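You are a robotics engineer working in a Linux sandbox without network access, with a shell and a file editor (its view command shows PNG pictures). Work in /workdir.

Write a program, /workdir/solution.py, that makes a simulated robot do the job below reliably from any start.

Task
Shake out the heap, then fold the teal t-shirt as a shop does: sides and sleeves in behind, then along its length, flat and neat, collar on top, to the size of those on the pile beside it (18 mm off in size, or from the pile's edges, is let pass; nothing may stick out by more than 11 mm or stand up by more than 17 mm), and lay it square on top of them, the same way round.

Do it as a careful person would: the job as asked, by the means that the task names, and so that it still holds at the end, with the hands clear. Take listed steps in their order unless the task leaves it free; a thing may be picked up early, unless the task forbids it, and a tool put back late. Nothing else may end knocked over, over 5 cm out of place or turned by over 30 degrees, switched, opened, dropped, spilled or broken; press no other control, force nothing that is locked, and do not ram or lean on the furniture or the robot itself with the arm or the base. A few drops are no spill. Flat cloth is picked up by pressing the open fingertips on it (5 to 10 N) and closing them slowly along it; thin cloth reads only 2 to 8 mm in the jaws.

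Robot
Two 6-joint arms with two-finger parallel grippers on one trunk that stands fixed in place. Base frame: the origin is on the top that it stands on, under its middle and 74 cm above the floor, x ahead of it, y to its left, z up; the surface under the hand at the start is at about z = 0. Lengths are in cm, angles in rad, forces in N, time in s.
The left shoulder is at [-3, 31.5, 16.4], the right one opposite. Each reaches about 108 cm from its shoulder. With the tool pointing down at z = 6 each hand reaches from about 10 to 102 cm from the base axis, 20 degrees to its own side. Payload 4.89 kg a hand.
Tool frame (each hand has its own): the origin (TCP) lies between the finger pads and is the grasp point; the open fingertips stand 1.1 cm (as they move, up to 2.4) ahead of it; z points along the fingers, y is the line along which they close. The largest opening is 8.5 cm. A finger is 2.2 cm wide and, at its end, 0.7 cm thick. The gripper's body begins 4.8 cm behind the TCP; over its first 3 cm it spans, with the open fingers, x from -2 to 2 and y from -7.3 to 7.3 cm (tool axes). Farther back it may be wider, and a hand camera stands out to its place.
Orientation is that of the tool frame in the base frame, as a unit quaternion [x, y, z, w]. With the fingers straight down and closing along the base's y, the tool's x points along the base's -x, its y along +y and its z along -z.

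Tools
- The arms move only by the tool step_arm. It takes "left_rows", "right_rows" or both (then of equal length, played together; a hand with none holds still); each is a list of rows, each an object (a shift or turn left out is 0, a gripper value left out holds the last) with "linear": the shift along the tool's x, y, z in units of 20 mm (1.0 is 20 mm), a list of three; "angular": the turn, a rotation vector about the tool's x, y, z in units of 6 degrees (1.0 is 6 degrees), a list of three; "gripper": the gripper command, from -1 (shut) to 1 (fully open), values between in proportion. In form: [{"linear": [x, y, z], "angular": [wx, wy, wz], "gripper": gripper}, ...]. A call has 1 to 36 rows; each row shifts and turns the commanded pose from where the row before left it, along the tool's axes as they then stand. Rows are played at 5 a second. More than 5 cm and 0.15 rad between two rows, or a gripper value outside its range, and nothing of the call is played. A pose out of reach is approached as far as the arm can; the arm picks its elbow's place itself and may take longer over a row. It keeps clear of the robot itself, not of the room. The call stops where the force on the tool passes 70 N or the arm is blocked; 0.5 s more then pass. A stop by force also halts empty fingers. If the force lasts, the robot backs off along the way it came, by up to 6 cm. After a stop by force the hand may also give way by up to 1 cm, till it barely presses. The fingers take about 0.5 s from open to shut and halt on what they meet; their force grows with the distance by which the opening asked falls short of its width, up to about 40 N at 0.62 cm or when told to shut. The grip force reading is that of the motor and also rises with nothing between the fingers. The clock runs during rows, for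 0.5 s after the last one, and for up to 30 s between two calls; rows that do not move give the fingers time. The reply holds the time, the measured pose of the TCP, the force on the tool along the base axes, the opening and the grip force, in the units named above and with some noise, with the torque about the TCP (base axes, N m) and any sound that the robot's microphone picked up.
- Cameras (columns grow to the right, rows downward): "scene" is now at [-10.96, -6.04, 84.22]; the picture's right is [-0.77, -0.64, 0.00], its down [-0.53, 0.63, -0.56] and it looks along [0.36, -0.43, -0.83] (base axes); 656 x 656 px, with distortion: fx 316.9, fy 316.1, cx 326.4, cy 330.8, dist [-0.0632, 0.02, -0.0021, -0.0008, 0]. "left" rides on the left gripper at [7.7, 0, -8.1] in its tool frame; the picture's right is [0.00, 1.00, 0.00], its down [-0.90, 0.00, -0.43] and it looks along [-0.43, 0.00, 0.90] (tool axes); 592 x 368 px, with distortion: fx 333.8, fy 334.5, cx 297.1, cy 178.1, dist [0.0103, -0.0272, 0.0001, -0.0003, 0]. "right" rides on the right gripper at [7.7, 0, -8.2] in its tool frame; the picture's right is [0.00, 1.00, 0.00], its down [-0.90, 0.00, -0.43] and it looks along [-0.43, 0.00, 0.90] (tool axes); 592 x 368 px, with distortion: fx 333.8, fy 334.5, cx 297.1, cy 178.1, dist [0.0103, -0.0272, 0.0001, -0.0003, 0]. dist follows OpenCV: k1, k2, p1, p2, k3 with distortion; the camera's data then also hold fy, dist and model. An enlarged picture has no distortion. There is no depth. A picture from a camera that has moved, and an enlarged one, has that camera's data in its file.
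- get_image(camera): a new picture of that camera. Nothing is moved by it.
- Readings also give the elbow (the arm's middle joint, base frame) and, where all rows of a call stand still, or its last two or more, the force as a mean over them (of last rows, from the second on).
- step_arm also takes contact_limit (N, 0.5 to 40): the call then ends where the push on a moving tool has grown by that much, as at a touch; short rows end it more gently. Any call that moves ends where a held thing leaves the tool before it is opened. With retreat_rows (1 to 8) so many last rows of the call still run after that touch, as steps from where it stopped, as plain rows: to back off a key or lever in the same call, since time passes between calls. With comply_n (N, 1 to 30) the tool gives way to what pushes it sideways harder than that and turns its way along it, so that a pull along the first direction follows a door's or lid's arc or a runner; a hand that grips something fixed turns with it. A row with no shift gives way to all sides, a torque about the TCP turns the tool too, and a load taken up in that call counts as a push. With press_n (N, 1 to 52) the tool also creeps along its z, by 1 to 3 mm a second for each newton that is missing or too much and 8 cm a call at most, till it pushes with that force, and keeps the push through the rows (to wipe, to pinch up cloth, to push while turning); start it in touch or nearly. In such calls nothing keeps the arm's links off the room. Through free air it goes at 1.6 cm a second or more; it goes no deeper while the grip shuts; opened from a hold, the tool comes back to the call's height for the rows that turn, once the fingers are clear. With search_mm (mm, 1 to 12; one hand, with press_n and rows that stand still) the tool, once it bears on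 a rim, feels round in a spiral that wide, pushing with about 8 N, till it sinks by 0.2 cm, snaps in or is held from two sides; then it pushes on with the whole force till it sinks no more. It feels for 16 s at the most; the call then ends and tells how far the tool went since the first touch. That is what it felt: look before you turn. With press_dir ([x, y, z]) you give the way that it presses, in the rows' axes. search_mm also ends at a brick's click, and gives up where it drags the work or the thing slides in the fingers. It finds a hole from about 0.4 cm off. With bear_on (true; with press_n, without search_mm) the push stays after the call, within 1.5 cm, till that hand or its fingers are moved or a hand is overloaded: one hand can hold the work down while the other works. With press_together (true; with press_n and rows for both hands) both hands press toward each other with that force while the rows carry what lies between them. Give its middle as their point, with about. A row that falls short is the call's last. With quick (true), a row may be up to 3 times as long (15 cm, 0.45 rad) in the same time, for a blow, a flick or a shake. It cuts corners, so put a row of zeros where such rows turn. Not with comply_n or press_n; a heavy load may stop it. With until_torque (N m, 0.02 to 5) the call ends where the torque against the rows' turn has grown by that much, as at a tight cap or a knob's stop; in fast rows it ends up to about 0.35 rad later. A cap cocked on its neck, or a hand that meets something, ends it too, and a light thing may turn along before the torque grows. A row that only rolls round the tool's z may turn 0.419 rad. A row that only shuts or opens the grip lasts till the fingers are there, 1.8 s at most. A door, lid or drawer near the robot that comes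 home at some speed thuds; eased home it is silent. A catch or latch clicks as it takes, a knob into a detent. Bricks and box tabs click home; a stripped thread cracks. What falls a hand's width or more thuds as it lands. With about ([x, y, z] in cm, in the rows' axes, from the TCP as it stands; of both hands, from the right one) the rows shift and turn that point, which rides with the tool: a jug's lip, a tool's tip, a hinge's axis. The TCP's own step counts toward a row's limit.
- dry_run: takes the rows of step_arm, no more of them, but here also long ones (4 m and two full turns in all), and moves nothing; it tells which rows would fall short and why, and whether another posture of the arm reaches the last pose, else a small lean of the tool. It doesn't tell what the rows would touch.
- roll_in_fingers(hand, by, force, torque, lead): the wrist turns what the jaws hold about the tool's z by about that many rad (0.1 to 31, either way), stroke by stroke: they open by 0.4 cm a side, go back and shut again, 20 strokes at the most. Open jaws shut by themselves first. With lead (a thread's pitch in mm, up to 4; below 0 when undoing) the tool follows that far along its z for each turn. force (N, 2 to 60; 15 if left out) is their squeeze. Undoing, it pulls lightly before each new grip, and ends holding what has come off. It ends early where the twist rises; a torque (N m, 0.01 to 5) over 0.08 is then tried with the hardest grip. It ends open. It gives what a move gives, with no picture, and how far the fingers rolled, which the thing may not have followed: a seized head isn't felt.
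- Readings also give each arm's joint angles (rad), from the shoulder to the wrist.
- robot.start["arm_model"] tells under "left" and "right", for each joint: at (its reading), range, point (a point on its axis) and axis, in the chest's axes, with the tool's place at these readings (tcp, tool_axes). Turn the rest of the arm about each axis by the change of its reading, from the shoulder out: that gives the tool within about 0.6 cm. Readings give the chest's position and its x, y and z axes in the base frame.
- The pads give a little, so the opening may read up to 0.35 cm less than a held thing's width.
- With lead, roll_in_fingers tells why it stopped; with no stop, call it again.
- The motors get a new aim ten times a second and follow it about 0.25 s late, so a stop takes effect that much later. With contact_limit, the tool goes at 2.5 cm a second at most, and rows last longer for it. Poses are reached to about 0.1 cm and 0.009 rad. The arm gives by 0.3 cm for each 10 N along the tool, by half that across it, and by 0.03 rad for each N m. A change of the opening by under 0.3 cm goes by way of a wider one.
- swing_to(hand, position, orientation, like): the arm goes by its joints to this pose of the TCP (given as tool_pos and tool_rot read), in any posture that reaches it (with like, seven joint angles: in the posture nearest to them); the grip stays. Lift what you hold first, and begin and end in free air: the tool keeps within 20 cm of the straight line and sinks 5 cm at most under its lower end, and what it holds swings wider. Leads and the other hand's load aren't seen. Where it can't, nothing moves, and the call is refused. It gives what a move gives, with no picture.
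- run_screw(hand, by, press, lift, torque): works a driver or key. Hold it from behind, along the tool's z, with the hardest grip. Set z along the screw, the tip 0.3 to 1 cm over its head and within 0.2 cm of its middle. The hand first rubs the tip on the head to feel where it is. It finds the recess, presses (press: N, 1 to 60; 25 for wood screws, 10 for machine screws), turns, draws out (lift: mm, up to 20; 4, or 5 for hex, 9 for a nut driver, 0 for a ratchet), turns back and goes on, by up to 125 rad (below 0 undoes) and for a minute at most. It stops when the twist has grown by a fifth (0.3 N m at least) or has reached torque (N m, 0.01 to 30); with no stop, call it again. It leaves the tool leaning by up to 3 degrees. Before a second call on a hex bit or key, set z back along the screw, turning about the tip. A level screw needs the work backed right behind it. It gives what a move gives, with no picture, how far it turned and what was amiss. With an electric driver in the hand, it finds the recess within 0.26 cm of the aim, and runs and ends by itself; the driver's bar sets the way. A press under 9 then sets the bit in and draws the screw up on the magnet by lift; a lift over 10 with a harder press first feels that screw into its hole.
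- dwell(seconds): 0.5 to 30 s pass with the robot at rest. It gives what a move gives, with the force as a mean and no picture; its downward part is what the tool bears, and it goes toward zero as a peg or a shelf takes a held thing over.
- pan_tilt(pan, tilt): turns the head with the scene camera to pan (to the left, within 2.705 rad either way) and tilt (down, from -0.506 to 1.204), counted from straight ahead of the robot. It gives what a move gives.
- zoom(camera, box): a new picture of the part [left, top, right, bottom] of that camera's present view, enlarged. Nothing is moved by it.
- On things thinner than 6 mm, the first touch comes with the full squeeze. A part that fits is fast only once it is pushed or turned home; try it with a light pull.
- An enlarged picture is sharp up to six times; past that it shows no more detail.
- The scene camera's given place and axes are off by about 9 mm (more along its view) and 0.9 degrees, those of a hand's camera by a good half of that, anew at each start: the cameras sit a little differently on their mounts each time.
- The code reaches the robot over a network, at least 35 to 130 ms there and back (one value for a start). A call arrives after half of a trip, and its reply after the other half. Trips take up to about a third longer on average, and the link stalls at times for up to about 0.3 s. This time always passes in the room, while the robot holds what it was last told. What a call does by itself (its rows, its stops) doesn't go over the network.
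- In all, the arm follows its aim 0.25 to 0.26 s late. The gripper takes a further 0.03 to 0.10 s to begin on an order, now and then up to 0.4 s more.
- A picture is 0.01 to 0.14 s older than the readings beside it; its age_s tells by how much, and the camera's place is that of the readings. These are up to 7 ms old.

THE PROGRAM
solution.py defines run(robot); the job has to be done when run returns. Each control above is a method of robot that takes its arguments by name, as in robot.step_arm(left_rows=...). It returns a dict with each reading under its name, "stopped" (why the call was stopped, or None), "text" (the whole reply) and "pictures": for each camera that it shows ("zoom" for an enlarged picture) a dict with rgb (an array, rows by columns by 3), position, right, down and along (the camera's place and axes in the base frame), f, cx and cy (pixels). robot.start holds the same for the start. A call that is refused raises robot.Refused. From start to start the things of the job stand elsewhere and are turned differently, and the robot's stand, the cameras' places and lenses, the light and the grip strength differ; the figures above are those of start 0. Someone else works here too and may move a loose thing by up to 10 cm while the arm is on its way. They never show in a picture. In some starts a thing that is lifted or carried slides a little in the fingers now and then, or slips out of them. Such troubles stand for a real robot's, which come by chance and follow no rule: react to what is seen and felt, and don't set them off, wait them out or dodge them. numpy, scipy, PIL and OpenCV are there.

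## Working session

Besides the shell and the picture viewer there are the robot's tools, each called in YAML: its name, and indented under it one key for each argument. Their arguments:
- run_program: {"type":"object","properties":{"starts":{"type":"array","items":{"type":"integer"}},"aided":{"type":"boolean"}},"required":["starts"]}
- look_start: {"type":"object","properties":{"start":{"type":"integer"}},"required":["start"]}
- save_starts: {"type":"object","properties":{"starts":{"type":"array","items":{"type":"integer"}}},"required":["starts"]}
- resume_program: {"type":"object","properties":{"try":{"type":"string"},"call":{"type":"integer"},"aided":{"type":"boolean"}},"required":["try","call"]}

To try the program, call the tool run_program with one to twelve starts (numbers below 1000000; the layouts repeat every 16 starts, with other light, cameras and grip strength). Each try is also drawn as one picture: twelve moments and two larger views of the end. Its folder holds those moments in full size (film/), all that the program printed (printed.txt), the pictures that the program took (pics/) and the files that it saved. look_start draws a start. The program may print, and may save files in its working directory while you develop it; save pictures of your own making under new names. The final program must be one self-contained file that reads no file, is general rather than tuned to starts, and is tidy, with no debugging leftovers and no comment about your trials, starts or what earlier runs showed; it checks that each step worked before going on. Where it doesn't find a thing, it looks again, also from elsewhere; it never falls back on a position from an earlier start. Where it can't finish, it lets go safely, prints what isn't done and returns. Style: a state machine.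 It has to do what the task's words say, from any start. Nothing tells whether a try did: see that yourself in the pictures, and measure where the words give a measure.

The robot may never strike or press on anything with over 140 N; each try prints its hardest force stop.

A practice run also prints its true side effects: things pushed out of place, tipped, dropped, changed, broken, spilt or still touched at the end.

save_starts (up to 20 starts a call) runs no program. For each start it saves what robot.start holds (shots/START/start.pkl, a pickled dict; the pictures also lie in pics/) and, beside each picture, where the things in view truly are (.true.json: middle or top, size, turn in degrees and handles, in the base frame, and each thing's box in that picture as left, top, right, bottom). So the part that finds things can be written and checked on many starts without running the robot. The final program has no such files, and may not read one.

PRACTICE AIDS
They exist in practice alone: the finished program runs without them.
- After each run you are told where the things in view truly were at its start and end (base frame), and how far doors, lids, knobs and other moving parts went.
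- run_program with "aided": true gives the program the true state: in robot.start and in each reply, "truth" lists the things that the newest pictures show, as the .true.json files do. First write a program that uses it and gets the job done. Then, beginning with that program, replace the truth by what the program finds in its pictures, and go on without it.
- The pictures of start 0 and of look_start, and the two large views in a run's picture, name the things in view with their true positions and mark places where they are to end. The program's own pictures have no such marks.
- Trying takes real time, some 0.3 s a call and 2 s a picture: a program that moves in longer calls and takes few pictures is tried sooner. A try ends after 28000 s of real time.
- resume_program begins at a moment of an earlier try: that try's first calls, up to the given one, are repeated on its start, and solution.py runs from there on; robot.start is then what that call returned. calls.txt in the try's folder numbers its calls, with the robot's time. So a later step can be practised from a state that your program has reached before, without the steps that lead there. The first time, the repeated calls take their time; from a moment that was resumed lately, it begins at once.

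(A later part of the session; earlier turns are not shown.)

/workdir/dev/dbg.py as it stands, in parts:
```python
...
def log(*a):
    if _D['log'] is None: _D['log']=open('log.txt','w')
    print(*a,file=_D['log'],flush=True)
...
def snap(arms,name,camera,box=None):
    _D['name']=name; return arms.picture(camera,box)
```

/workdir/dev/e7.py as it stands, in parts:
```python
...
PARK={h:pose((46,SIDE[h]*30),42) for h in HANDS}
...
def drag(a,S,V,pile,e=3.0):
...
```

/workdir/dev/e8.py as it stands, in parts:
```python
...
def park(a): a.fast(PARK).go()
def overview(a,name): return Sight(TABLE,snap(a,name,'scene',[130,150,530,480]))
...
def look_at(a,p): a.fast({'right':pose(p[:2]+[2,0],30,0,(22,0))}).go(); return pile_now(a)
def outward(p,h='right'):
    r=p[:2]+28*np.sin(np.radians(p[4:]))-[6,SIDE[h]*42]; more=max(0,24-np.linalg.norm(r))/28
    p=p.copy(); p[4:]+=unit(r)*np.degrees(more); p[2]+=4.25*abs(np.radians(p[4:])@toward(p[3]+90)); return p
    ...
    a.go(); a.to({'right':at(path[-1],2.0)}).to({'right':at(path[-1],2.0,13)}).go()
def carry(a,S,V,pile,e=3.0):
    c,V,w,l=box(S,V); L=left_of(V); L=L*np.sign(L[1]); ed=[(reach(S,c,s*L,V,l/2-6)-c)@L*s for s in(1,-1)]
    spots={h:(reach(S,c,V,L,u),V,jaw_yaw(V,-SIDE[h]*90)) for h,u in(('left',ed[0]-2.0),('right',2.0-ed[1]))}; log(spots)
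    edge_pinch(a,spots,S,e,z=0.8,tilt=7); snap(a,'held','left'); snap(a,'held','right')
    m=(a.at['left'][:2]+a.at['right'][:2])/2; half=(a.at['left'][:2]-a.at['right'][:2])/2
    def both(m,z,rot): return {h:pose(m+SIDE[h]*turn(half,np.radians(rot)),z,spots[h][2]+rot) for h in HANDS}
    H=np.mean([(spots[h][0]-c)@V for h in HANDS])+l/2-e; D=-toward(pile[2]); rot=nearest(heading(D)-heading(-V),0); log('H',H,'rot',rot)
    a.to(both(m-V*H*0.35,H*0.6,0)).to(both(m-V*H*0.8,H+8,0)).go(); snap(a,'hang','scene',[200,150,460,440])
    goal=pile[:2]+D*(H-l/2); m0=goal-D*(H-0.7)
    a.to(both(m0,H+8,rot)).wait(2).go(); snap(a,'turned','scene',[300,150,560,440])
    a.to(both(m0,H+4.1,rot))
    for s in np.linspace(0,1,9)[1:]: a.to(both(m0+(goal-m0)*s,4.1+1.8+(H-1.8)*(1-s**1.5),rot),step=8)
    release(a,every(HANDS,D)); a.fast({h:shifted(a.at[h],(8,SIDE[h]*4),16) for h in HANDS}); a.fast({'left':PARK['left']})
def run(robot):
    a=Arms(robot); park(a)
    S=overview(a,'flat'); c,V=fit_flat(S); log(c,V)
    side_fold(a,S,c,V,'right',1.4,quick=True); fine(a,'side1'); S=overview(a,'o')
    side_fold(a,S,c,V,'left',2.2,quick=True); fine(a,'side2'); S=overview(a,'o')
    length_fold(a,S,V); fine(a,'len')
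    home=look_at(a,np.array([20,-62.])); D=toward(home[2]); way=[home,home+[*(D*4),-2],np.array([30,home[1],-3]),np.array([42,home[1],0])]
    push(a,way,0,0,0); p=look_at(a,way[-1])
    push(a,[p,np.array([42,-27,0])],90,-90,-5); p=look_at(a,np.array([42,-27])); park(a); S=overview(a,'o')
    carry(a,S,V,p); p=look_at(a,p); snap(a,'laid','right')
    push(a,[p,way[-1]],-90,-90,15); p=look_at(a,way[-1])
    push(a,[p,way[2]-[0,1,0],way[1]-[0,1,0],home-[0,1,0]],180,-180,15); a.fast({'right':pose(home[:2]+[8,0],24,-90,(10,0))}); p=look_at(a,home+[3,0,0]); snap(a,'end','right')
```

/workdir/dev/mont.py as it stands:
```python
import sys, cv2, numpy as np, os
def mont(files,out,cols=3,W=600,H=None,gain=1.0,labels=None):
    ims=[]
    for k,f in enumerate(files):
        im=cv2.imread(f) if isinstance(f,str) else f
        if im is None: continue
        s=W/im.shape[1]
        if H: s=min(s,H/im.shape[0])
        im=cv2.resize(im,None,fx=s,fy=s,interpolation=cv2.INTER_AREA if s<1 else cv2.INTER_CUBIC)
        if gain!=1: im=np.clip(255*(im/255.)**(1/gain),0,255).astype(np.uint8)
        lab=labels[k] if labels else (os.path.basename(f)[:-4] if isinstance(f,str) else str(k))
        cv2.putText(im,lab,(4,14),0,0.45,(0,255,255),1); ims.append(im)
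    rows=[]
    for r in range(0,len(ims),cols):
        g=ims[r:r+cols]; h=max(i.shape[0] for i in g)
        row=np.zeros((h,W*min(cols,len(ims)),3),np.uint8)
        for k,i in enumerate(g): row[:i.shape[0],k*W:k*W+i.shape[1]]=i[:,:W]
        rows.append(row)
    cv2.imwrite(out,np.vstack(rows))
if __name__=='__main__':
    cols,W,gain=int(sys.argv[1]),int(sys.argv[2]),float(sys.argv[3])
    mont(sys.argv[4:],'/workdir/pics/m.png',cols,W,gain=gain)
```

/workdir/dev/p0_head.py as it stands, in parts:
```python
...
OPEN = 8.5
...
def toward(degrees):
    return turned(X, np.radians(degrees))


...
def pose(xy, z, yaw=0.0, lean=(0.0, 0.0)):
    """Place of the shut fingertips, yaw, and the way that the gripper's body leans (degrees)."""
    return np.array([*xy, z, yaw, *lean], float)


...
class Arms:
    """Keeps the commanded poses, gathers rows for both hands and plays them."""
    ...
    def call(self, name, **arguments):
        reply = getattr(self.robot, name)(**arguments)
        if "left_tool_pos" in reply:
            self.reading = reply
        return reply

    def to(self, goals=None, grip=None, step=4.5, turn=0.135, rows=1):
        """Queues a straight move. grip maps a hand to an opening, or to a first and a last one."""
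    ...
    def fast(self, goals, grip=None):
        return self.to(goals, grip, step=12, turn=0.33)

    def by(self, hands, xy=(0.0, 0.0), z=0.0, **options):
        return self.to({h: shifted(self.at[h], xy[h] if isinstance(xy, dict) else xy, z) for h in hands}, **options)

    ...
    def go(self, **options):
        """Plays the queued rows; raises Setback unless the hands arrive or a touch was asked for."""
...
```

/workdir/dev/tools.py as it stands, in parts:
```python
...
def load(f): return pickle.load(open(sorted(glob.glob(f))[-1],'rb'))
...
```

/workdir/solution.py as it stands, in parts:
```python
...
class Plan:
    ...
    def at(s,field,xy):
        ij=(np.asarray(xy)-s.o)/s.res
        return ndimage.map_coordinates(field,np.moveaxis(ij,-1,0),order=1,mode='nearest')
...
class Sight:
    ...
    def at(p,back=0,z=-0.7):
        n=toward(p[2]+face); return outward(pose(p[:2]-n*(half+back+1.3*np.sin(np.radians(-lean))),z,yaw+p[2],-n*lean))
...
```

View /workdir/pics/m.png

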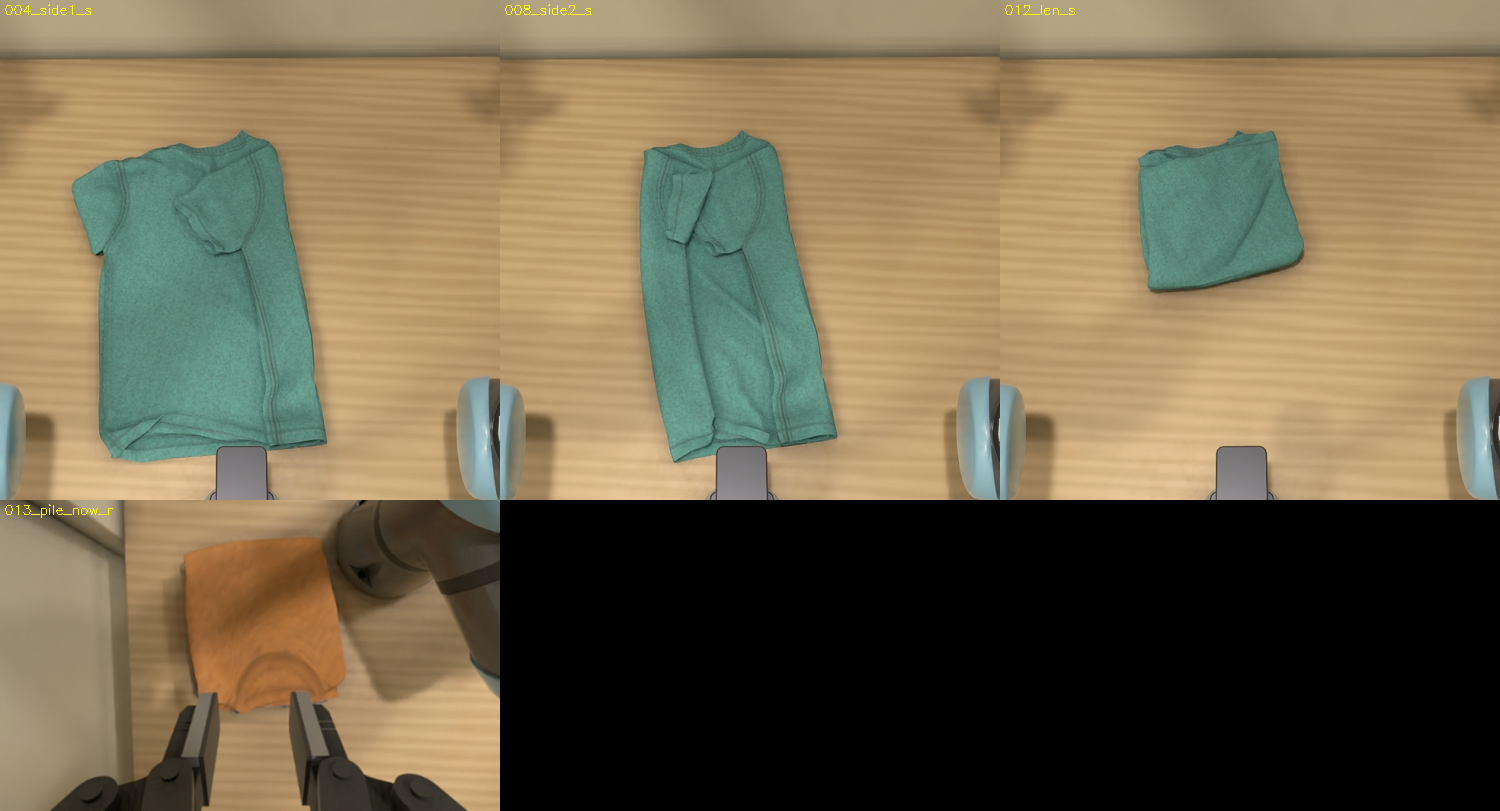

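```bash
cd /workdir; python3 dev/mont.py 3 600 1.3 shots/10/pics/000_scene.png shots/10/pics/000_right.png shots/10/pics/000_left.png shots/11/pics/000_scene.png shots/11/pics/000_right.png shots/11/pics/000_left.png; python3 - <<'E'
import json,pickle
for s in range(16):
    S=pickle.load(open(f'/workdir/shots/{s}/start.pkl','rb'))
    T={}
    for c in('scene','right','left'):
        for t in json.load(open(f'/workdir/shots/{s}/pics/000_{c}.true.json')):
            T.setdefault(t['name'].replace('folded ','').split()[0],[t.get('centre'),t.get('yaw'),''])[2]+=c[0]
    print(s,S['left_tool_pos'],S['right_tool_pos'],S['head pan, tilt'] if 'head pan, tilt' in S else '',T)
E
```

```text
Traceback (most recent call last):
  File "<stdin>", line 7, in <module>
TypeError: string indices must be integers, not 'str'
```

View /workdir/pics/m.png

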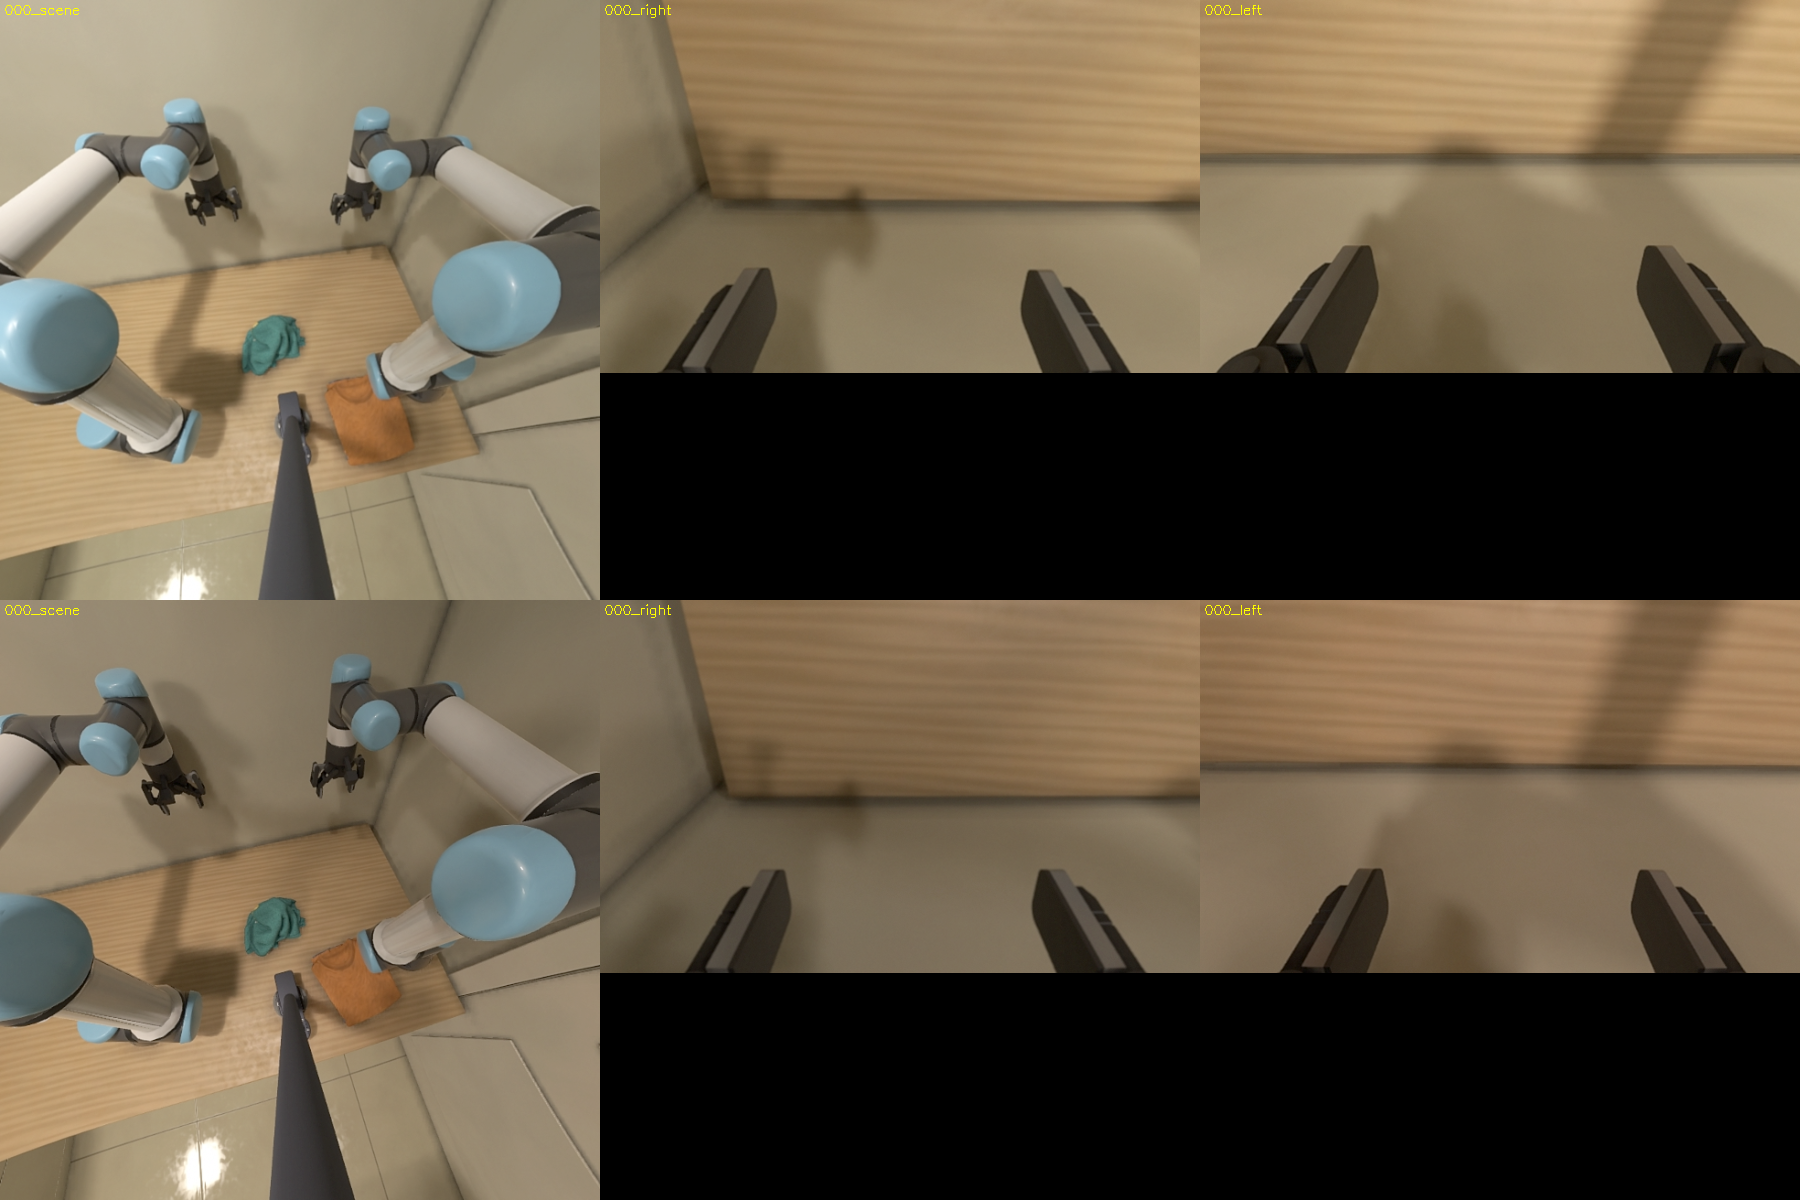

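```bash
cd /workdir; cat runs/010_start13/log.txt | grep -i "orange" | cut -c1-300; cat > dev/e9.py <<'E'
def can(a,h,poses):
    keep=dict(a.at)
    for p in poses: a.to({h:p},step=12,turn=0.4)
    rows=[r[h] for r in a.rows]; a.rows=[]; a.at=keep
    t=a.robot.dry_run(**{h+'_rows':rows})['text']
    return '%d rows: '%len(rows)+' '.join(l for l in t.split('\n') if not l.startswith(('left_','right_','chest','head','time','left joints allow','right joints allow')))[:230]
def truth(a,cam):
    T={t['name'].split()[1]:t for t in a.call('get_image',camera=cam)['truth']}; log({k:(t['centre'],t.get('yaw')) for k,t in T.items()}); return T
def run(robot):
    a=Arms(robot); tight=a.at['right'][1]>-40
    a.fast(PARK).go()
    if not tight:
        for xy in[(2,-62.5),(8,-61.2),(14,-60)]:
            for lean in[(0,-8),(0,-14),(0,-20),(10,0),(20,0),(10,-10),(20,-10)]:
                log(xy,lean,can(a,'right',[pose((36,-64),25,0,lean),pose(xy,20,0,lean),pose(xy,-0.3,0,lean)]))
        h='right'; a.fast({h:pose((36,-62),30)}).fast({h:pose((22,-62),30,0,(22,0))}).go(); T=truth(a,h); yaw=0
    else:
        for xy in[(-16,-22),(-10,-22),(-4,-22),(2,-22)]:
            for lean in[(0,0),(15,0),(30,0),(45,0),(20,-20)]:
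                log('left',xy,lean,can(a,'left',[pose((40,0),20,-90,lean),pose((25,-22),20,-180,lean),pose(xy,12,-180,lean),pose(xy,-0.3,-180,lean)]))
            for lean in[(0,0),(0,15),(0,30),(-15,15),(20,20)]:
                log('right',xy,lean,can(a,'right',[pose((30,-15),20,0,lean),pose((10,-18),20,0,lean),pose(xy,12,0,lean),pose(xy,-0.3,0,lean)]))
        a.call('pan_tilt',pan=-0.3,tilt=1.2); T=truth(a,'scene'); h='left'; yaw=-180
        a.fast({'right':pose((52,-36),42)}).go(); a.fast({h:pose((35,0),25,-120)}).go()
    c=np.array(T['orange']['centre'][:2]); D=toward(T['orange']['yaw']+90); xy=c+D*(8 if tight else 5)
    lean=(15,0) if tight else (0,0)
    for force in (6,15):
        a.fast({h:pose(xy,12,yaw,lean)},{h:OPEN}).to({h:pose(xy,3.3,yaw,lean)}).go()
        a.by([h],rows=3).by([h],D*4,rows=4).go(press_n=force); xy=xy+D*4
        a.by([h],z=3).to({h:pose(xy+[6,0],26,yaw,(22,0))}).go(); truth(a,'scene' if tight else h)
E
cat dev/p0_head.py dev/dbg.py dev/vis_old.py <(sed -n 1,3p dev/e7.py | head -0) dev/e9.py > solution.py; grep -n "^PARK" solution.py
```

```text
[{'name': 'teal t-shirt', 'centre': [16.5, -57.7, 4.2], 'corners': [[23.2, -43.0, 0.5], [4.0, -49.6, 0.9], [6.8, -70.6, 5.1], [28.3, -70.0, 4.8]], 'top_z': 7.3}, {'name': 'folded orange t-shirt', 'centre': [16.1, -62.6, 3.1], 'size': [21.5, 24.4, 2.1], 'yaw': -80.0, 'tilt': 0, 'foot_top_z': [2.1, 4.
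```

run_program:
  starts: [13,10]
  aided: true

```text
start 13: the program crashed; ended at 0 s after 0 calls; force stops 0; side effects: none; picture: runs/012_start13/film.png
truly, at the start (base frame, cm): teal t-shirt middle [37.4, -28.4, 3.5]
truly, at the end (base frame, cm): teal t-shirt middle [37.4, -28.4, 3.5]
Traceback (most recent call last):
  File "solution.py", line 301, in run
    a.fast(PARK).go()
           ^^^^
NameError: name 'PARK' is not defined

start 10: the program crashed; ended at 0 s after 0 calls; force stops 0; side effects: none; picture: runs/012_start10/film.png
truly, at the start (base frame, cm): teal t-shirt middle [26.3, 2.7, 3.5]
truly, at the end (base frame, cm): teal t-shirt middle [26.3, 2.7, 3.5]
Traceback (most recent call last):
  File "solution.py", line 301, in run
    a.fast(PARK).go()
           ^^^^
NameError: name 'PARK' is not defined
```

```bash
cd /workdir; cat runs/012_start*/log.txt | cut -c1-300
```

```text
cat: 'runs/012_start*/log.txt': No such file or directory
```

```bash
cd /workdir; cat dev/p0_head.py dev/dbg.py dev/vis_old.py <(grep "^PARK" dev/e8.py) dev/e9.py > solution.py; grep -n "^PARK" solution.py
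```

```text
291:PARK={h:pose((46,SIDE[h]*30),42) for h in HANDS}
```

run_program:
  starts: [13,10]
  aided: true

```text
start 13: the program crashed; ended at 9 s after 45 calls; force stops 0; side effects: none; picture: runs/013_start13/film.png
truly, at the start (base frame, cm): teal t-shirt middle [37.4, -28.4, 3.5]
truly, at the end (base frame, cm): teal t-shirt middle [37.4, -28.4, 3.5]
Traceback (most recent call last):
  File "solution.py", line 316, in run
    c=np.array(T['orange']['centre'][:2]); D=toward(T['orange']['yaw']+90); xy=c+D*(8 if tight else 5)
               ~^^^^^^^^^^
KeyError: 'orange'

start 10: the program crashed; ended at 8 s after 45 calls; force stops 0; side effects: none; picture: runs/013_start10/film.png
truly, at the start (base frame, cm): teal t-shirt middle [26.3, 2.7, 3.5]
truly, at the end (base frame, cm): teal t-shirt middle [26.3, 2.7, 3.5]
Traceback (most recent call last):
  File "solution.py", line 316, in run
    c=np.array(T['orange']['centre'][:2]); D=toward(T['orange']['yaw']+90); xy=c+D*(8 if tight else 5)
               ~^^^^^^^^^^
KeyError: 'orange'
```

```bash
cd /workdir; cat runs/013_start*/log.txt | cut -c1-260
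```

```text
#1 run<<module> t 1.4 r1 | 45.9 29.9 41.9 F 0.4 0.0 -0.2 o8.53 g0 | 46.1 -30.0 42.0 F 0.1 -0.2 -0.1 o8.55 g0
left (-16, -22) (0, 0) 14 rows: left hand would fall short: row 9, 10, 11, 12, 13, 14 (row 9: the arm would meet the other arm; short by 0.6 cm and 0.0 rad; no clear posture reaches the last pose from here; it does with the tool turned by [-0.192, 0.192, 0.0] 
left (-16, -22) (15, 0) 14 rows: left hand would fall short: row 10, 11, 12, 13, 14 (row 10: the arm would meet the other arm; short by 10.6 cm and 0.0 rad; another posture of the arm reaches the last pose)
left (-16, -22) (30, 0) 15 rows: left hand would fall short: row 11, 12, 13, 14, 15 (row 11: the arm would meet the other arm; short by 10.2 cm and 0.0 rad; no clear posture reaches the last pose from here; it does with the tool turned by [0.0, -0.262, 0.0] ra
left (-16, -22) (45, 0) 15 rows: left hand would fall short: row 9, 11, 12, 13, 14, 15 (row 9: the arm would meet the other arm; short by 0.7 cm and 0.035 rad; no clear posture reaches the last pose from here; it does with the tool turned by [0.0, -0.524, 0.0]
left (-16, -22) (20, -20) 15 rows: left hand would fall short: row 8, 9, 10, 11, 12, 13, 14, 15 (row 8: the arm would meet the other arm; short by 6.2 cm and 0.367 rad; no clear posture reaches the last pose from here; it does with the tool turned by [-0.367, 
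right (-16, -22) (0, 0) 10 rows: every row is in reach
right (-16, -22) (0, 15) 10 rows: every row is in reach
right (-16, -22) (0, 30) 10 rows: right hand would fall short: row 7, 8, 9, 10 (row 7: the arm would meet the robot's body; short by 1.3 cm and 0.0 rad; another posture of the arm reaches the last pose)
right (-16, -22) (-15, 15) 10 rows: every row is in reach
right (-16, -22) (20, 20) 10 rows: every row is in reach
left (-10, -22) (0, 0) 13 rows: left hand would fall short: row 9, 10, 11, 12, 13 (row 9: the arm would meet the other arm; short by 2.1 cm and 0.0 rad; another posture of the arm reaches the last pose)
left (-10, -22) (15, 0) 13 rows: left hand would fall short: row 9, 10, 11, 12, 13 (row 9: the arm would meet the other arm; short by 1.7 cm and 0.0 rad; no clear posture reaches the last pose from here; it does with the tool turned by [0.0, -0.262, 0.0] rad a
left (-10, -22) (30, 0) 14 rows: left hand would fall short: row 10, 11, 12, 13, 14 (row 10: the arm would meet the other arm; short by 1.2 cm and 0.0 rad; no clear posture reaches the last pose from here; it does with the tool turned by [0.0, -0.524, 0.0] rad
left (-10, -22) (45, 0) 14 rows: left hand would fall short: row 9, 10, 11, 12, 13, 14 (row 9: the arm would meet the other arm; short by 0.7 cm and 0.035 rad; no clear posture reaches the last pose from here; it does with the tool turned by [-0.262, 0.367, 0.
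left (-10, -22) (20, -20) 14 rows: left hand would fall short: row 8, 9, 10, 11, 12, 13, 14 (row 8: the arm would meet the other arm; short by 6.2 cm and 0.367 rad; no clear posture reaches the last pose from here; it does with the tool turned by [-0.367, -0.3
right (-10, -22) (0, 0) 9 rows: every row is in reach
right (-10, -22) (0, 15) 9 rows: every row is in reach
right (-10, -22) (0, 30) 9 rows: every row is in reach
right (-10, -22) (-15, 15) 9 rows: every row is in reach
right (-10, -22) (20, 20) 9 rows: every row is in reach
left (-4, -22) (0, 0) 13 rows: left hand would fall short: row 10, 11, 12, 13 (row 10: the arm would meet the other arm; short by 10.3 cm and 0.0 rad; no clear posture reaches the last pose from here)
left (-4, -22) (15, 0) 13 rows: left hand would fall short: row 10, 11, 12, 13 (row 10: the arm would meet the other arm; short by 9.8 cm and 0.0 rad; no clear posture reaches the last pose from here)
left (-4, -22) (30, 0) 14 rows: left hand would fall short: row 11, 12, 13, 14 (row 11: the arm would meet the other arm; short by 9.3 cm and 0.0 rad; no clear posture reaches the last pose from here)
left (-4, -22) (45, 0) 14 rows: left hand would fall short: row 9, 11, 12, 13, 14 (row 9: the arm would meet the other arm; short by 0.7 cm and 0.035 rad; no clear posture reaches the last pose from here; it does with the tool turned by [-0.262, 0.367, 0.262] 
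left (-4, -22) (20, -20) 14 rows: left hand would fall short: row 8, 9, 10, 11, 12, 13, 14 (row 8: the arm would meet the other arm; short by 6.2 cm and 0.367 rad; no clear posture reaches the last pose from here)
right (-4, -22) (0, 0) 9 rows: right hand would fall short: row 9 (row 9: the arm would meet the robot's body; short by 3.3 cm and 0.0 rad; no clear posture reaches the last pose from here; it does with the tool turned by [-0.262, 0.0, 0.0] rad about the base 
right (-4, -22) (0, 15) 9 rows: every row is in reach
right (-4, -22) (0, 30) 9 rows: every row is in reach
right (-4, -22) (-15, 15) 9 rows: every row is in reach
right (-4, -22) (20, 20) 9 rows: every row is in reach
left (2, -22) (0, 0) 13 rows: left hand would fall short: row 10, 11, 12, 13 (row 10: the arm would meet the other arm; short by 6.5 cm and 0.0 rad; no clear posture reaches the last pose from here)
left (2, -22) (15, 0) 13 rows: left hand would fall short: row 10, 11, 12, 13 (row 10: the arm would meet the other arm; short by 6.0 cm and 0.0 rad; no clear posture reaches the last pose from here)
left (2, -22) (30, 0) 14 rows: left hand would fall short: row 11, 12, 13, 14 (row 11: the arm would meet the other arm; short by 5.5 cm and 0.0 rad; no clear posture reaches the last pose from here)
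left (2, -22) (45, 0) 14 rows: left hand would fall short: row 9, 11, 12, 13, 14 (row 9: the arm would meet the other arm; short by 0.7 cm and 0.035 rad; no clear posture reaches the last pose from here; it does with the tool turned by [-0.262, 0.367, 0.262] r
left (2, -22) (20, -20) 14 rows: left hand would fall short: row 8, 9, 11, 12, 13, 14 (row 8: the arm would meet the other arm; short by 6.2 cm and 0.367 rad; no clear posture reaches the last pose from here)
right (2, -22) (0, 0) 8 rows: right hand would fall short: row 7, 8 (row 7: the arm would meet the robot's body; short by 5.0 cm and 0.0 rad; another posture of the arm reaches the last pose)
right (2, -22) (0, 15) 8 rows: every row is in reach
right (2, -22) (0, 30) 8 rows: every row is in reach
right (2, -22) (-15, 15) 8 rows: every row is in reach
right (2, -22) (20, 20) 8 rows: every row is in reach
#2 run<<module> t 5.2 r21 | 45.9 30.0 42.0 F -0.9 0.6 0.9 o8.53 g0 | 46.1 -30.1 42.0 F 0.6 -0.8 -0.2 o8.55 g0
{'t-shirt': ([26.3, 2.7, 3.5], None)}
#4 run<<module> t 6.3 r25 | 52.0 -36.0 42.1 F 0.3 -0.4 -1.1 o8.55 g0
#5 run<<module> t 8.4 r27 | 35.0 0.1 25.0 F 0.6 -0.5 -0.3 o8.53 g0
#1 run<<module> t 2.2 r2 | 46.1 29.9 42.2 F -0.2 0.2 -0.4 o8.51 g0 | 46.0 -30.0 42.0 F -0.4 0.6 1.0 o8.51 g0
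left (-16, -22) (0, 0) 14 rows: left hand would fall short: row 9, 10, 11, 12, 13, 14 (row 9: the arm would meet the other arm; short by 0.6 cm and 0.0 rad; another posture of the arm reaches the last pose)
left (-16, -22) (15, 0) 14 rows: left hand would fall short: row 10, 11, 12, 13, 14 (row 10: the arm would meet the other arm; short by 10.5 cm and 0.0 rad; another posture of the arm reaches the last pose)
left (-16, -22) (30, 0) 15 rows: left hand would fall short: row 11, 12, 13, 14, 15 (row 11: the arm would meet the other arm; short by 10.2 cm and 0.0 rad; no clear posture reaches the last pose from here; it does with the tool turned by [0.0, -0.262, 0.0] ra
left (-16, -22) (45, 0) 15 rows: left hand would fall short: row 9, 11, 12, 13, 14, 15 (row 9: the arm would meet the other arm; short by 0.7 cm and 0.035 rad; no clear posture reaches the last pose from here; it does with the tool turned by [0.0, -0.524, 0.0]
left (-16, -22) (20, -20) 15 rows: left hand would fall short: row 8, 9, 10, 11, 12, 13, 14, 15 (row 8: the arm would meet the other arm; short by 6.8 cm and 0.401 rad; no clear posture reaches the last pose from here; it does with the tool turned by [-0.367, 
right (-16, -22) (0, 0) 10 rows: every row is in reach
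right (-16, -22) (0, 15) 10 rows: every row is in reach
right (-16, -22) (0, 30) 10 rows: right hand would fall short: row 7, 8, 9, 10 (row 7: the arm would meet the robot's body; short by 1.5 cm and 0.0 rad; another posture of the arm reaches the last pose)
right (-16, -22) (-15, 15) 10 rows: every row is in reach
right (-16, -22) (20, 20) 10 rows: every row is in reach
left (-10, -22) (0, 0) 13 rows: left hand would fall short: row 9, 10, 11, 12, 13 (row 9: the arm would meet the other arm; short by 2.1 cm and 0.0 rad; another posture of the arm reaches the last pose)
left (-10, -22) (15, 0) 13 rows: left hand would fall short: row 9, 10, 11, 12, 13 (row 9: the arm would meet the other arm; short by 1.6 cm and 0.0 rad; no clear posture reaches the last pose from here; it does with the tool turned by [0.0, -0.262, 0.0] rad a
left (-10, -22) (30, 0) 14 rows: left hand would fall short: row 10, 11, 12, 13, 14 (row 10: the arm would meet the other arm; short by 1.2 cm and 0.0 rad; no clear posture reaches the last pose from here; it does with the tool turned by [0.0, -0.524, 0.0] rad
left (-10, -22) (45, 0) 14 rows: left hand would fall short: row 9, 10, 11, 12, 13, 14 (row 9: the arm would meet the other arm; short by 0.7 cm and 0.035 rad; no clear posture reaches the last pose from here; it does with the tool turned by [-0.262, 0.367, 0.
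left (-10, -22) (20, -20) 14 rows: left hand would fall short: row 8, 9, 10, 11, 12, 13, 14 (row 8: the arm would meet the other arm; short by 6.8 cm and 0.401 rad; no clear posture reaches the last pose from here; it does with the tool turned by [-0.367, -0.3
right (-10, -22) (0, 0) 9 rows: every row is in reach
right (-10, -22) (0, 15) 9 rows: every row is in reach
right (-10, -22) (0, 30) 9 rows: every row is in reach
right (-10, -22) (-15, 15) 9 rows: every row is in reach
right (-10, -22) (20, 20) 9 rows: every row is in reach
left (-4, -22) (0, 0) 13 rows: left hand would fall short: row 10, 11, 12, 13 (row 10: the arm would meet the other arm; short by 10.2 cm and 0.0 rad; no clear posture reaches the last pose from here)
left (-4, -22) (15, 0) 13 rows: left hand would fall short: row 10, 11, 12, 13 (row 10: the arm would meet the other arm; short by 9.8 cm and 0.0 rad; no clear posture reaches the last pose from here)
left (-4, -22) (30, 0) 14 rows: left hand would fall short: row 11, 12, 13, 14 (row 11: the arm would meet the other arm; short by 9.3 cm and 0.0 rad; no clear posture reaches the last pose from here)
left (-4, -22) (45, 0) 14 rows: left hand would fall short: row 9, 11, 12, 13, 14 (row 9: the arm would meet the other arm; short by 0.7 cm and 0.035 rad; no clear posture reaches the last pose from here; it does with the tool turned by [-0.262, 0.367, 0.262] 
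left (-4, -22) (20, -20) 14 rows: left hand would fall short: row 8, 9, 11, 12, 13, 14 (row 8: the arm would meet the other arm; short by 6.8 cm and 0.401 rad; no clear posture reaches the last pose from here)
right (-4, -22) (0, 0) 9 rows: right hand would fall short: row 9 (row 9: the arm would meet the robot's body; short by 3.3 cm and 0.0 rad; no clear posture reaches the last pose from here; it does with the tool turned by [-0.262, 0.0, 0.0] rad about the base 
right (-4, -22) (0, 15) 9 rows: every row is in reach
right (-4, -22) (0, 30) 9 rows: every row is in reach
right (-4, -22) (-15, 15) 9 rows: every row is in reach
right (-4, -22) (20, 20) 9 rows: every row is in reach
left (2, -22) (0, 0) 13 rows: left hand would fall short: row 10, 11, 12, 13 (row 10: the arm would meet the other arm; short by 6.3 cm and 0.0 rad; no clear posture reaches the last pose from here)
left (2, -22) (15, 0) 13 rows: left hand would fall short: row 10, 11, 12, 13 (row 10: the arm would meet the other arm; short by 5.8 cm and 0.0 rad; no clear posture reaches the last pose from here)
left (2, -22) (30, 0) 14 rows: left hand would fall short: row 11, 12, 13, 14 (row 11: the arm would meet the other arm; short by 5.4 cm and 0.0 rad; no clear posture reaches the last pose from here)
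left (2, -22) (45, 0) 14 rows: left hand would fall short: row 9, 11, 12, 13, 14 (row 9: the arm would meet the other arm; short by 0.7 cm and 0.035 rad; no clear posture reaches the last pose from here; it does with the tool turned by [-0.262, 0.367, 0.262] r
left (2, -22) (20, -20) 14 rows: left hand would fall short: row 8, 9, 11, 12, 13, 14 (row 8: the arm would meet the other arm; short by 6.8 cm and 0.401 rad; no clear posture reaches the last pose from here)
right (2, -22) (0, 0) 8 rows: right hand would fall short: row 7, 8 (row 7: the arm would meet the robot's body; short by 5.0 cm and 0.0 rad; another posture of the arm reaches the last pose)
right (2, -22) (0, 15) 8 rows: every row is in reach
right (2, -22) (0, 30) 8 rows: every row is in reach
right (2, -22) (-15, 15) 8 rows: every row is in reach
right (2, -22) (20, 20) 8 rows: every row is in reach
#2 run<<module> t 5.8 r22 | 46.1 29.9 42.2 F -0.1 0.3 0.0 o8.51 g0 | 46.0 -30.0 42.0 F -0.5 -0.1 0.0 o8.51 g0
{'t-shirt': ([37.4, -28.4, 3.5], None)}
#4 run<<module> t 6.7 r26 | 52.1 -36.0 42.2 F 0.0 0.3 0.6 o8.51 g0
#5 run<<module> t 8.7 r28 | 35.0 -0.0 25.0 F -0.3 -0.2 0.4 o8.51 g0
```

```bash
cd /workdir; python3 - <<'E'
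s=open('dev/e9.py').read()
s=s[:s.index('def run')]+'''def run(robot):
    a=Arms(robot); a.fast(PARK).go()
    for xy in[(2,-62.5),(8,-61.2),(14,-60)]:
        for lean in[(0,-8),(0,-14),(0,-20),(10,0),(20,0),(10,-10)]:
            log(xy,lean,can(a,'right',[pose((36,-64),25,0,lean),pose(xy,20,0,lean),pose(xy,-0.3,0,lean)])[:120])
    h='right'; a.fast({h:pose((36,-62),30)}).fast({h:pose((22,-62),30,0,(22,0))}).go(); T=truth(a,h); yaw=0
    c=np.array(T['orange']['centre'][:2]); D=toward(T['orange']['yaw']+90); xy=c+D*5
    for force in (6,20):
        a.fast({h:pose(xy,12,yaw)},{h:OPEN}).to({h:pose(xy,3.3,yaw)}).go()
        a.by([h],rows=3).by([h],D*4,rows=4).go(press_n=force); xy=xy+D*4
        a.by([h],z=3).to({h:pose(xy+[2,0],30,yaw,(22,0))}).go(); truth(a,h)
'''
open('dev/e9.py','w').write(s)
E
cat dev/p0_head.py dev/dbg.py dev/vis_old.py <(grep "^PARK" dev/e8.py) dev/e9.py > solution.py
```

```text
(no output)
```

run_program:
  starts: [13]
  aided: true

```text
start 13: the program ran to its end; ended at 16 s after 29 calls; force stops 0; side effects: none; picture: runs/014_start13/film.png
truly, at the start (base frame, cm): teal t-shirt middle [37.4, -28.4, 3.5]
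truly, at the end (base frame, cm): teal t-shirt middle [37.4, -28.4, 3.5]; folded orange t-shirt middle [22.5, -59.9, 3.1], turned -83.0 degrees; folded grey t-shirt middle [23.9, -60.1, 1.0], turned -86.0 degrees
```

```bash
cd /workdir; cat runs/014_start*/log.txt | cut -c1-170
```

```text
#1 run<<module> t 2.2 r2 | 46.1 29.9 42.2 F -0.2 0.2 -0.4 o8.51 g0 | 46.0 -30.0 42.0 F -0.4 0.6 1.0 o8.51 g0
(2, -62.5) (0, -8) 9 rows: right hand would fall short: row 9 (row 9: the arm would meet the robot's body; short by 0.4 cm and 0.0 rad; no 
(2, -62.5) (0, -14) 9 rows: every row is in reach
(2, -62.5) (0, -20) 9 rows: every row is in reach
(2, -62.5) (10, 0) 9 rows: right hand would fall short: row 9 (row 9: the arm would meet the robot's body; short by 6.1 cm and 0.0 rad; ano
(2, -62.5) (20, 0) 9 rows: right hand would fall short: row 9 (row 9: the arm would meet the robot's body; short by 7.3 cm and 0.0 rad; ano
(2, -62.5) (10, -10) 9 rows: right hand would fall short: row 9 (row 9: the arm would meet the robot's body; short by 0.7 cm and 0.0 rad; no 
(8, -61.2) (0, -8) 9 rows: right hand would fall short: row 9 (row 9: the arm would meet the robot's body; short by 1.9 cm and 0.0 rad; no 
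(8, -61.2) (0, -14) 9 rows: every row is in reach
(8, -61.2) (0, -20) 9 rows: every row is in reach
(8, -61.2) (10, 0) 9 rows: right hand would fall short: row 9 (row 9: the arm would meet the robot's body; short by 5.9 cm and 0.0 rad; ano
(8, -61.2) (20, 0) 9 rows: right hand would fall short: row 9 (row 9: the arm would meet the robot's body; short by 5.6 cm and 0.0 rad; ano
(8, -61.2) (10, -10) 9 rows: right hand would fall short: row 9 (row 9: the arm would meet the robot's body; short by 0.6 cm and 0.0 rad; no 
(14, -60) (0, -8) 8 rows: right hand would fall short: row 8 (row 8: the arm would meet the robot's body; short by 10.4 cm and 0.0 rad; no
(14, -60) (0, -14) 8 rows: every row is in reach
(14, -60) (0, -20) 8 rows: every row is in reach
(14, -60) (10, 0) 8 rows: right hand would fall short: row 8 (row 8: the arm would meet the robot's body; short by 4.2 cm and 0.0 rad; no 
(14, -60) (20, 0) 8 rows: right hand would fall short: row 8 (row 8: the arm would meet the robot's body; short by 1.9 cm and 0.0 rad; no 
(14, -60) (10, -10) 8 rows: every row is in reach
#2 run<<module> t 4.8 r10 | 22.1 -62.0 30.0 F 0.1 0.0 0.8 o8.51 g0
{'t-shirt': ([37.4, -28.4, 3.5], None), 'orange': ([17.6, -60.3, 3.1], -82.0), 'grey': ([19.0, -60.4, 1.0], -85.0)}
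#4 run<<module> t 6.2 r13 | 22.5 -59.7 3.2 F 0.0 -0.5 0.0 o8.51 g0
#5 run<<module> t 8.2 r16 | 26.4 -59.1 2.5 F -1.1 0.5 2.1 o8.51 g1
#6 run<<module> t 10.2 r18 | 28.5 -59.0 29.9 F -0.7 -0.3 -0.2 o8.51 g0
{'t-shirt': ([37.4, -28.4, 3.5], None), 'orange': ([18.7, -60.2, 3.1], -83.0), 'grey': ([20.1, -60.4, 1.0], -86.0)}
#8 run<<module> t 11.6 r21 | 26.6 -59.1 3.2 F -0.6 -0.4 1.1 o8.51 g0
#9 run<<module> t 13.6 r24 | 30.5 -58.7 2.2 F -8.1 -0.6 18.0 o8.59 g2
#10 run<<module> t 15.5 r27 | 32.5 -58.3 29.4 F -0.2 0.6 0.1 o8.48 g0
{'t-shirt': ([37.4, -28.4, 3.5], None), 'orange': ([22.5, -59.9, 3.1], -83.0), 'grey': ([23.9, -60.1, 1.0], -86.0)}
```

```bash
cd /workdir; python3 - <<'E'
s=open('dev/e8.py').read()
s=s[:s.index('def outward')]+'''def drag(a,path,top,force=14,ahead=5):
    h='right'; at=lambda p,z:pose(p[:2]+ahead*toward(p[2]),z,p[2]-90)
    a.fast({h:at(path[0],top+8)},{h:OPEN}).to({h:at(path[0],top-0.6)}).go()
    a.by([h],rows=3).go(press_n=force); z=a.at[h][2]
    for p,q in zip(path,path[1:]): a.to({h:at(q,z)},step=3.0)
    a.go(press_n=force); a.by([h],z=6).go()
'''+s[s.index('def carry'):s.index('    home=look_at')]+'''    home=look_at(a,np.array([20,-62.])); D=toward(home[2]); way=[home,home+[*(D*4),-2],np.array([34,home[1],0]),np.array([42,-50,0]),np.array([42,-27,0])]
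    drag(a,way,3.4); p=look_at(a,way[-1]); park(a); S=overview(a,'o')
    carry(a,S,V,p); p=look_at(a,p); snap(a,'laid','right')
    drag(a,[p]+way[-2::-1],5.6); p=look_at(a,home+[3,0,0]); snap(a,'end','right')
'''
open('dev/e10.py','w').write(s)
E
cat dev/p0_head.py dev/dbg.py dev/vis_old.py dev/e10.py > solution.py; python3 dev/m8.py | cut -c1-200 | grep -n "IK\|Error\|Trace\|drag" | head -30
```

```text
28:#33 drag<run t 175.7 r10 | 22.5 -59.6 2.8 F -0.2 0.9 0.1 o8.5 g25
29:#34 drag<run t 177.0 r10 | 22.5 -59.6 2.8 F -0.2 0.9 0.1 o8.5 g25
30:#35 drag<run t 181.7 r10 | 47.0 -27.0 2.8 F -0.2 0.9 0.1 o8.5 g25
31:#36 drag<run t 182.8 r10 | 47.0 -27.0 8.8 F -0.2 0.9 0.1 o8.5 g25
41:IK left [ 48.11 -30.07  30.66] [ 0.88  1.08  0.03  1.09  1.57 -0.7 ] 1.4842816869381747
42:IK left [ 49.24 -34.2   30.66] [ 0.9   1.22  0.03  0.99  1.56 -0.68] 16.82788956673981
43:IK left [ 50.37 -38.33  30.66] [ 0.91  1.33  0.03  0.85  1.56 -0.66] 30.283987478479467
44:IK left [ 51.5  -42.46  30.66] [ 0.91  1.6   0.03  0.14  1.54 -0.63] 63.81441152120135
45:IK left [ 52.63 -46.59  30.66] [ 0.89  0.26  2.4  -1.15  1.44 -0.53] 98.02364499299107
46:IK left [ 53.76 -50.73  30.66] [ 0.97  0.36  2.28 -1.15  1.56 -0.64] 99.0207747400556
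47:IK left [ 53.76 -50.73  30.66] [ 0.97  0.36  2.28 -1.15  1.58 -0.61] 99.00622924040955
48:IK left [ 53.76 -50.73  30.66] [ 0.97  0.36  2.28 -1.15  1.57 -0.6 ] 98.99521178707191
50:IK left [ 53.76 -50.73  26.76] [ 0.97  0.41  2.27 -1.15  1.57 -0.61] 97.47533190957895
51:IK left [ 51.31 -50.73  25.95] [ 0.99  0.4   2.29 -1.15  1.58 -0.59] 96.96394089287702
52:IK left [ 48.87 -50.73  24.45] [ 1.01  0.4   2.31 -1.15  1.57 -0.56] 96.18381073373983
53:IK left [ 46.42 -50.73  22.52] [ 1.03  0.41  2.32 -1.15  1.57 -0.54] 95.23138335615948
54:IK left [ 43.98 -50.73  20.24] [ 1.05  0.43  2.34 -1.15  1.57 -0.52] 94.13659328351841
55:IK left [ 41.53 -50.73  17.64] [ 1.07  0.45  2.34 -1.15  1.57 -0.5 ] 92.91964105271893
56:IK left [ 39.09 -50.73  14.77] [ 1.09  0.48  2.34 -1.15  1.57 -0.48] 91.59749291828544
57:IK left [ 36.64 -50.73  11.65] [ 1.11  0.52  2.34 -1.15  1.57 -0.46] 90.1869359389768
58:IK left [ 34.2  -50.73   8.3 ] [ 1.14  0.57  2.33 -1.15  1.57 -0.44] 88.70625860016575
60:IK left [ 33.7  -50.73   8.3 ] [ 1.14  0.57  2.33 -1.15  1.57 -0.43] 88.66910982695879
61:IK left [ 33.2  -50.73   8.3 ] [ 1.15  0.56  2.34 -1.15  1.57 -0.43] 88.63224872198252
62:IK left [ 32.7  -50.73   8.3 ] [ 1.15  0.56  2.34 -1.15  1.57 -0.42] 88.59607150655452
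63:IK left [ 32.7  -50.73   8.3 ] [ 1.15  0.56  2.34 -1.15  1.57 -0.42] 88.59618472766836
64:IK left [ 30.95 -50.73   8.3 ] [ 1.17  0.55  2.35 -1.15  1.57 -0.41] 88.4745630379092
65:IK left [ 29.2  -50.73   8.3 ] [ 1.18  0.55  2.36 -1.15  1.57 -0.39] 88.36174478661326
66:IK left [ 29.2  -50.73  12.3 ] [ 1.18  0.48  2.39 -1.15  1.57 -0.39] 89.96154580803994
67:IK left [ 29.2  -50.73  16.3 ] [ 1.18  0.41  2.42 -1.15  1.57 -0.39] 91.61718845583965
69:IK left [ 33.2  -48.73  24.3 ] [ 1.14  0.26  2.48 -1.15  1.57 -0.44] 94.93770242828106
```

resume_program:
  try: "007_start13"
  call: 61
  aided: true

```text
start 13: the program crashed; ended at 184 s after 37 calls; force stops 0; side effects: tee pile was pushed out of place; picture: runs/015_start13/film.png
truly, at the start (base frame, cm): teal t-shirt middle [37.4, -28.4, 3.5]
truly, at the end (base frame, cm): teal t-shirt middle [43.0, 3.7, 1.3]; folded orange t-shirt middle [40.7, -27.3, 3.1], turned -90.0 degrees; folded grey t-shirt middle [39.4, -27.8, 1.0], turned -92.0 degrees
Traceback (most recent call last):
  File "solution.py", line 393, in run
    drag(a,way,3.4); p=look_at(a,way[-1]); park(a); S=overview(a,'o')
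    ~~~~^^^^^^^^^^^
  File "solution.py", line 372, in drag
    a.go(press_n=force); a.by([h],z=6).go()
                         ~~~~~~~~~~~~~~~~^^
  File "solution.py", line 139, in go
    raise Setback(reply["stopped"] or "a hand did not get where it was sent")
<run_path>.Setback: stopped in row 2 (right hand): the held thing left the tool; the commanded pose is now the measured one
```

```bash
cd /workdir; cd runs/015_start13; sed -n '/^#28/,$p' log.txt | cut -c1-260; python3 ../../dev/mont.py 3 560 1.3 *len*.png *held*.png *hang*.png *turned*.png *laid*.png *end*.png
```

```text
#28 release<length_fold t 168.5 r281 | 50.5 12.2 2.4 F -0.5 0.2 0.2 o0.21 g31 | 52.7 -3.1 2.1 F -0.4 0.9 0.9 o0.35 g31
#29 release<length_fold t 171.4 r307 | 55.5 12.9 10.2 F -0.7 -0.1 -0.1 o3.04 g0 | 57.7 -2.5 10.1 F 0.2 0.1 -0.5 o2.94 g0
#30 park<length_fold t 173.2 r308 | 45.9 29.6 42.0 F 0.6 0.1 0.0 o3.04 g0 | 45.8 -30.1 42.1 F 0.4 -0.1 0.0 o2.94 g0
#32 look_at<run t 174.8 r311 | 21.9 -62.1 29.9 F -0.2 0.0 -0.1 o2.94 g0
{'t-shirt': ([43.0, 3.7, 1.3], None, 4.4, [[52.7, 14.8, 0.3], [30.6, 12.2, 1.9], [34.3, -7.8, 1.6], [55.8, -3.9, 3.0]]), 'orange': ([17.6, -60.3, 3.1], -82.0, None, None), 'grey': ([19.0, -60.4, 1.0], -85.0, None, None)}
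#34 drag<run t 177.0 r314 | 22.4 -59.7 2.8 F -0.8 0.2 0.8 o8.51 g1
#35 drag<run t 178.1 r316 | 22.4 -59.6 2.3 F -1.1 2.5 9.5 o8.54 g2
#36 drag<run t 182.7 r325 | 47.2 -27.2 2.2 F -0.5 -6.3 12.8 o8.65 g4
#37 drag<run t 183.7 r326 | 47.1 -27.0 4.0 F 0.2 0.3 -0.2 o8.48 g0
    ! stopped in row 2 (right hand): the held thing left the tool; the commanded pose is now the measured one[ WARN:0@0.087] global loadsave.cpp:275 findDecoder imread_('*held*.png'): can't open/read file: check file path/integrity
[ WARN:0@0.087] global loadsave.cpp:275 findDecoder imread_('*hang*.png'): can't open/read file: check file path/integrity
[ WARN:0@0.087] global loadsave.cpp:275 findDecoder imread_('*turned*.png'): can't open/read file: check file path/integrity
[ WARN:0@0.087] global loadsave.cpp:275 findDecoder imread_('*laid*.png'): can't open/read file: check file path/integrity
[ WARN:0@0.087] global loadsave.cpp:275 findDecoder imread_('*end*.png'): can't open/read file: check file path/integrity
```

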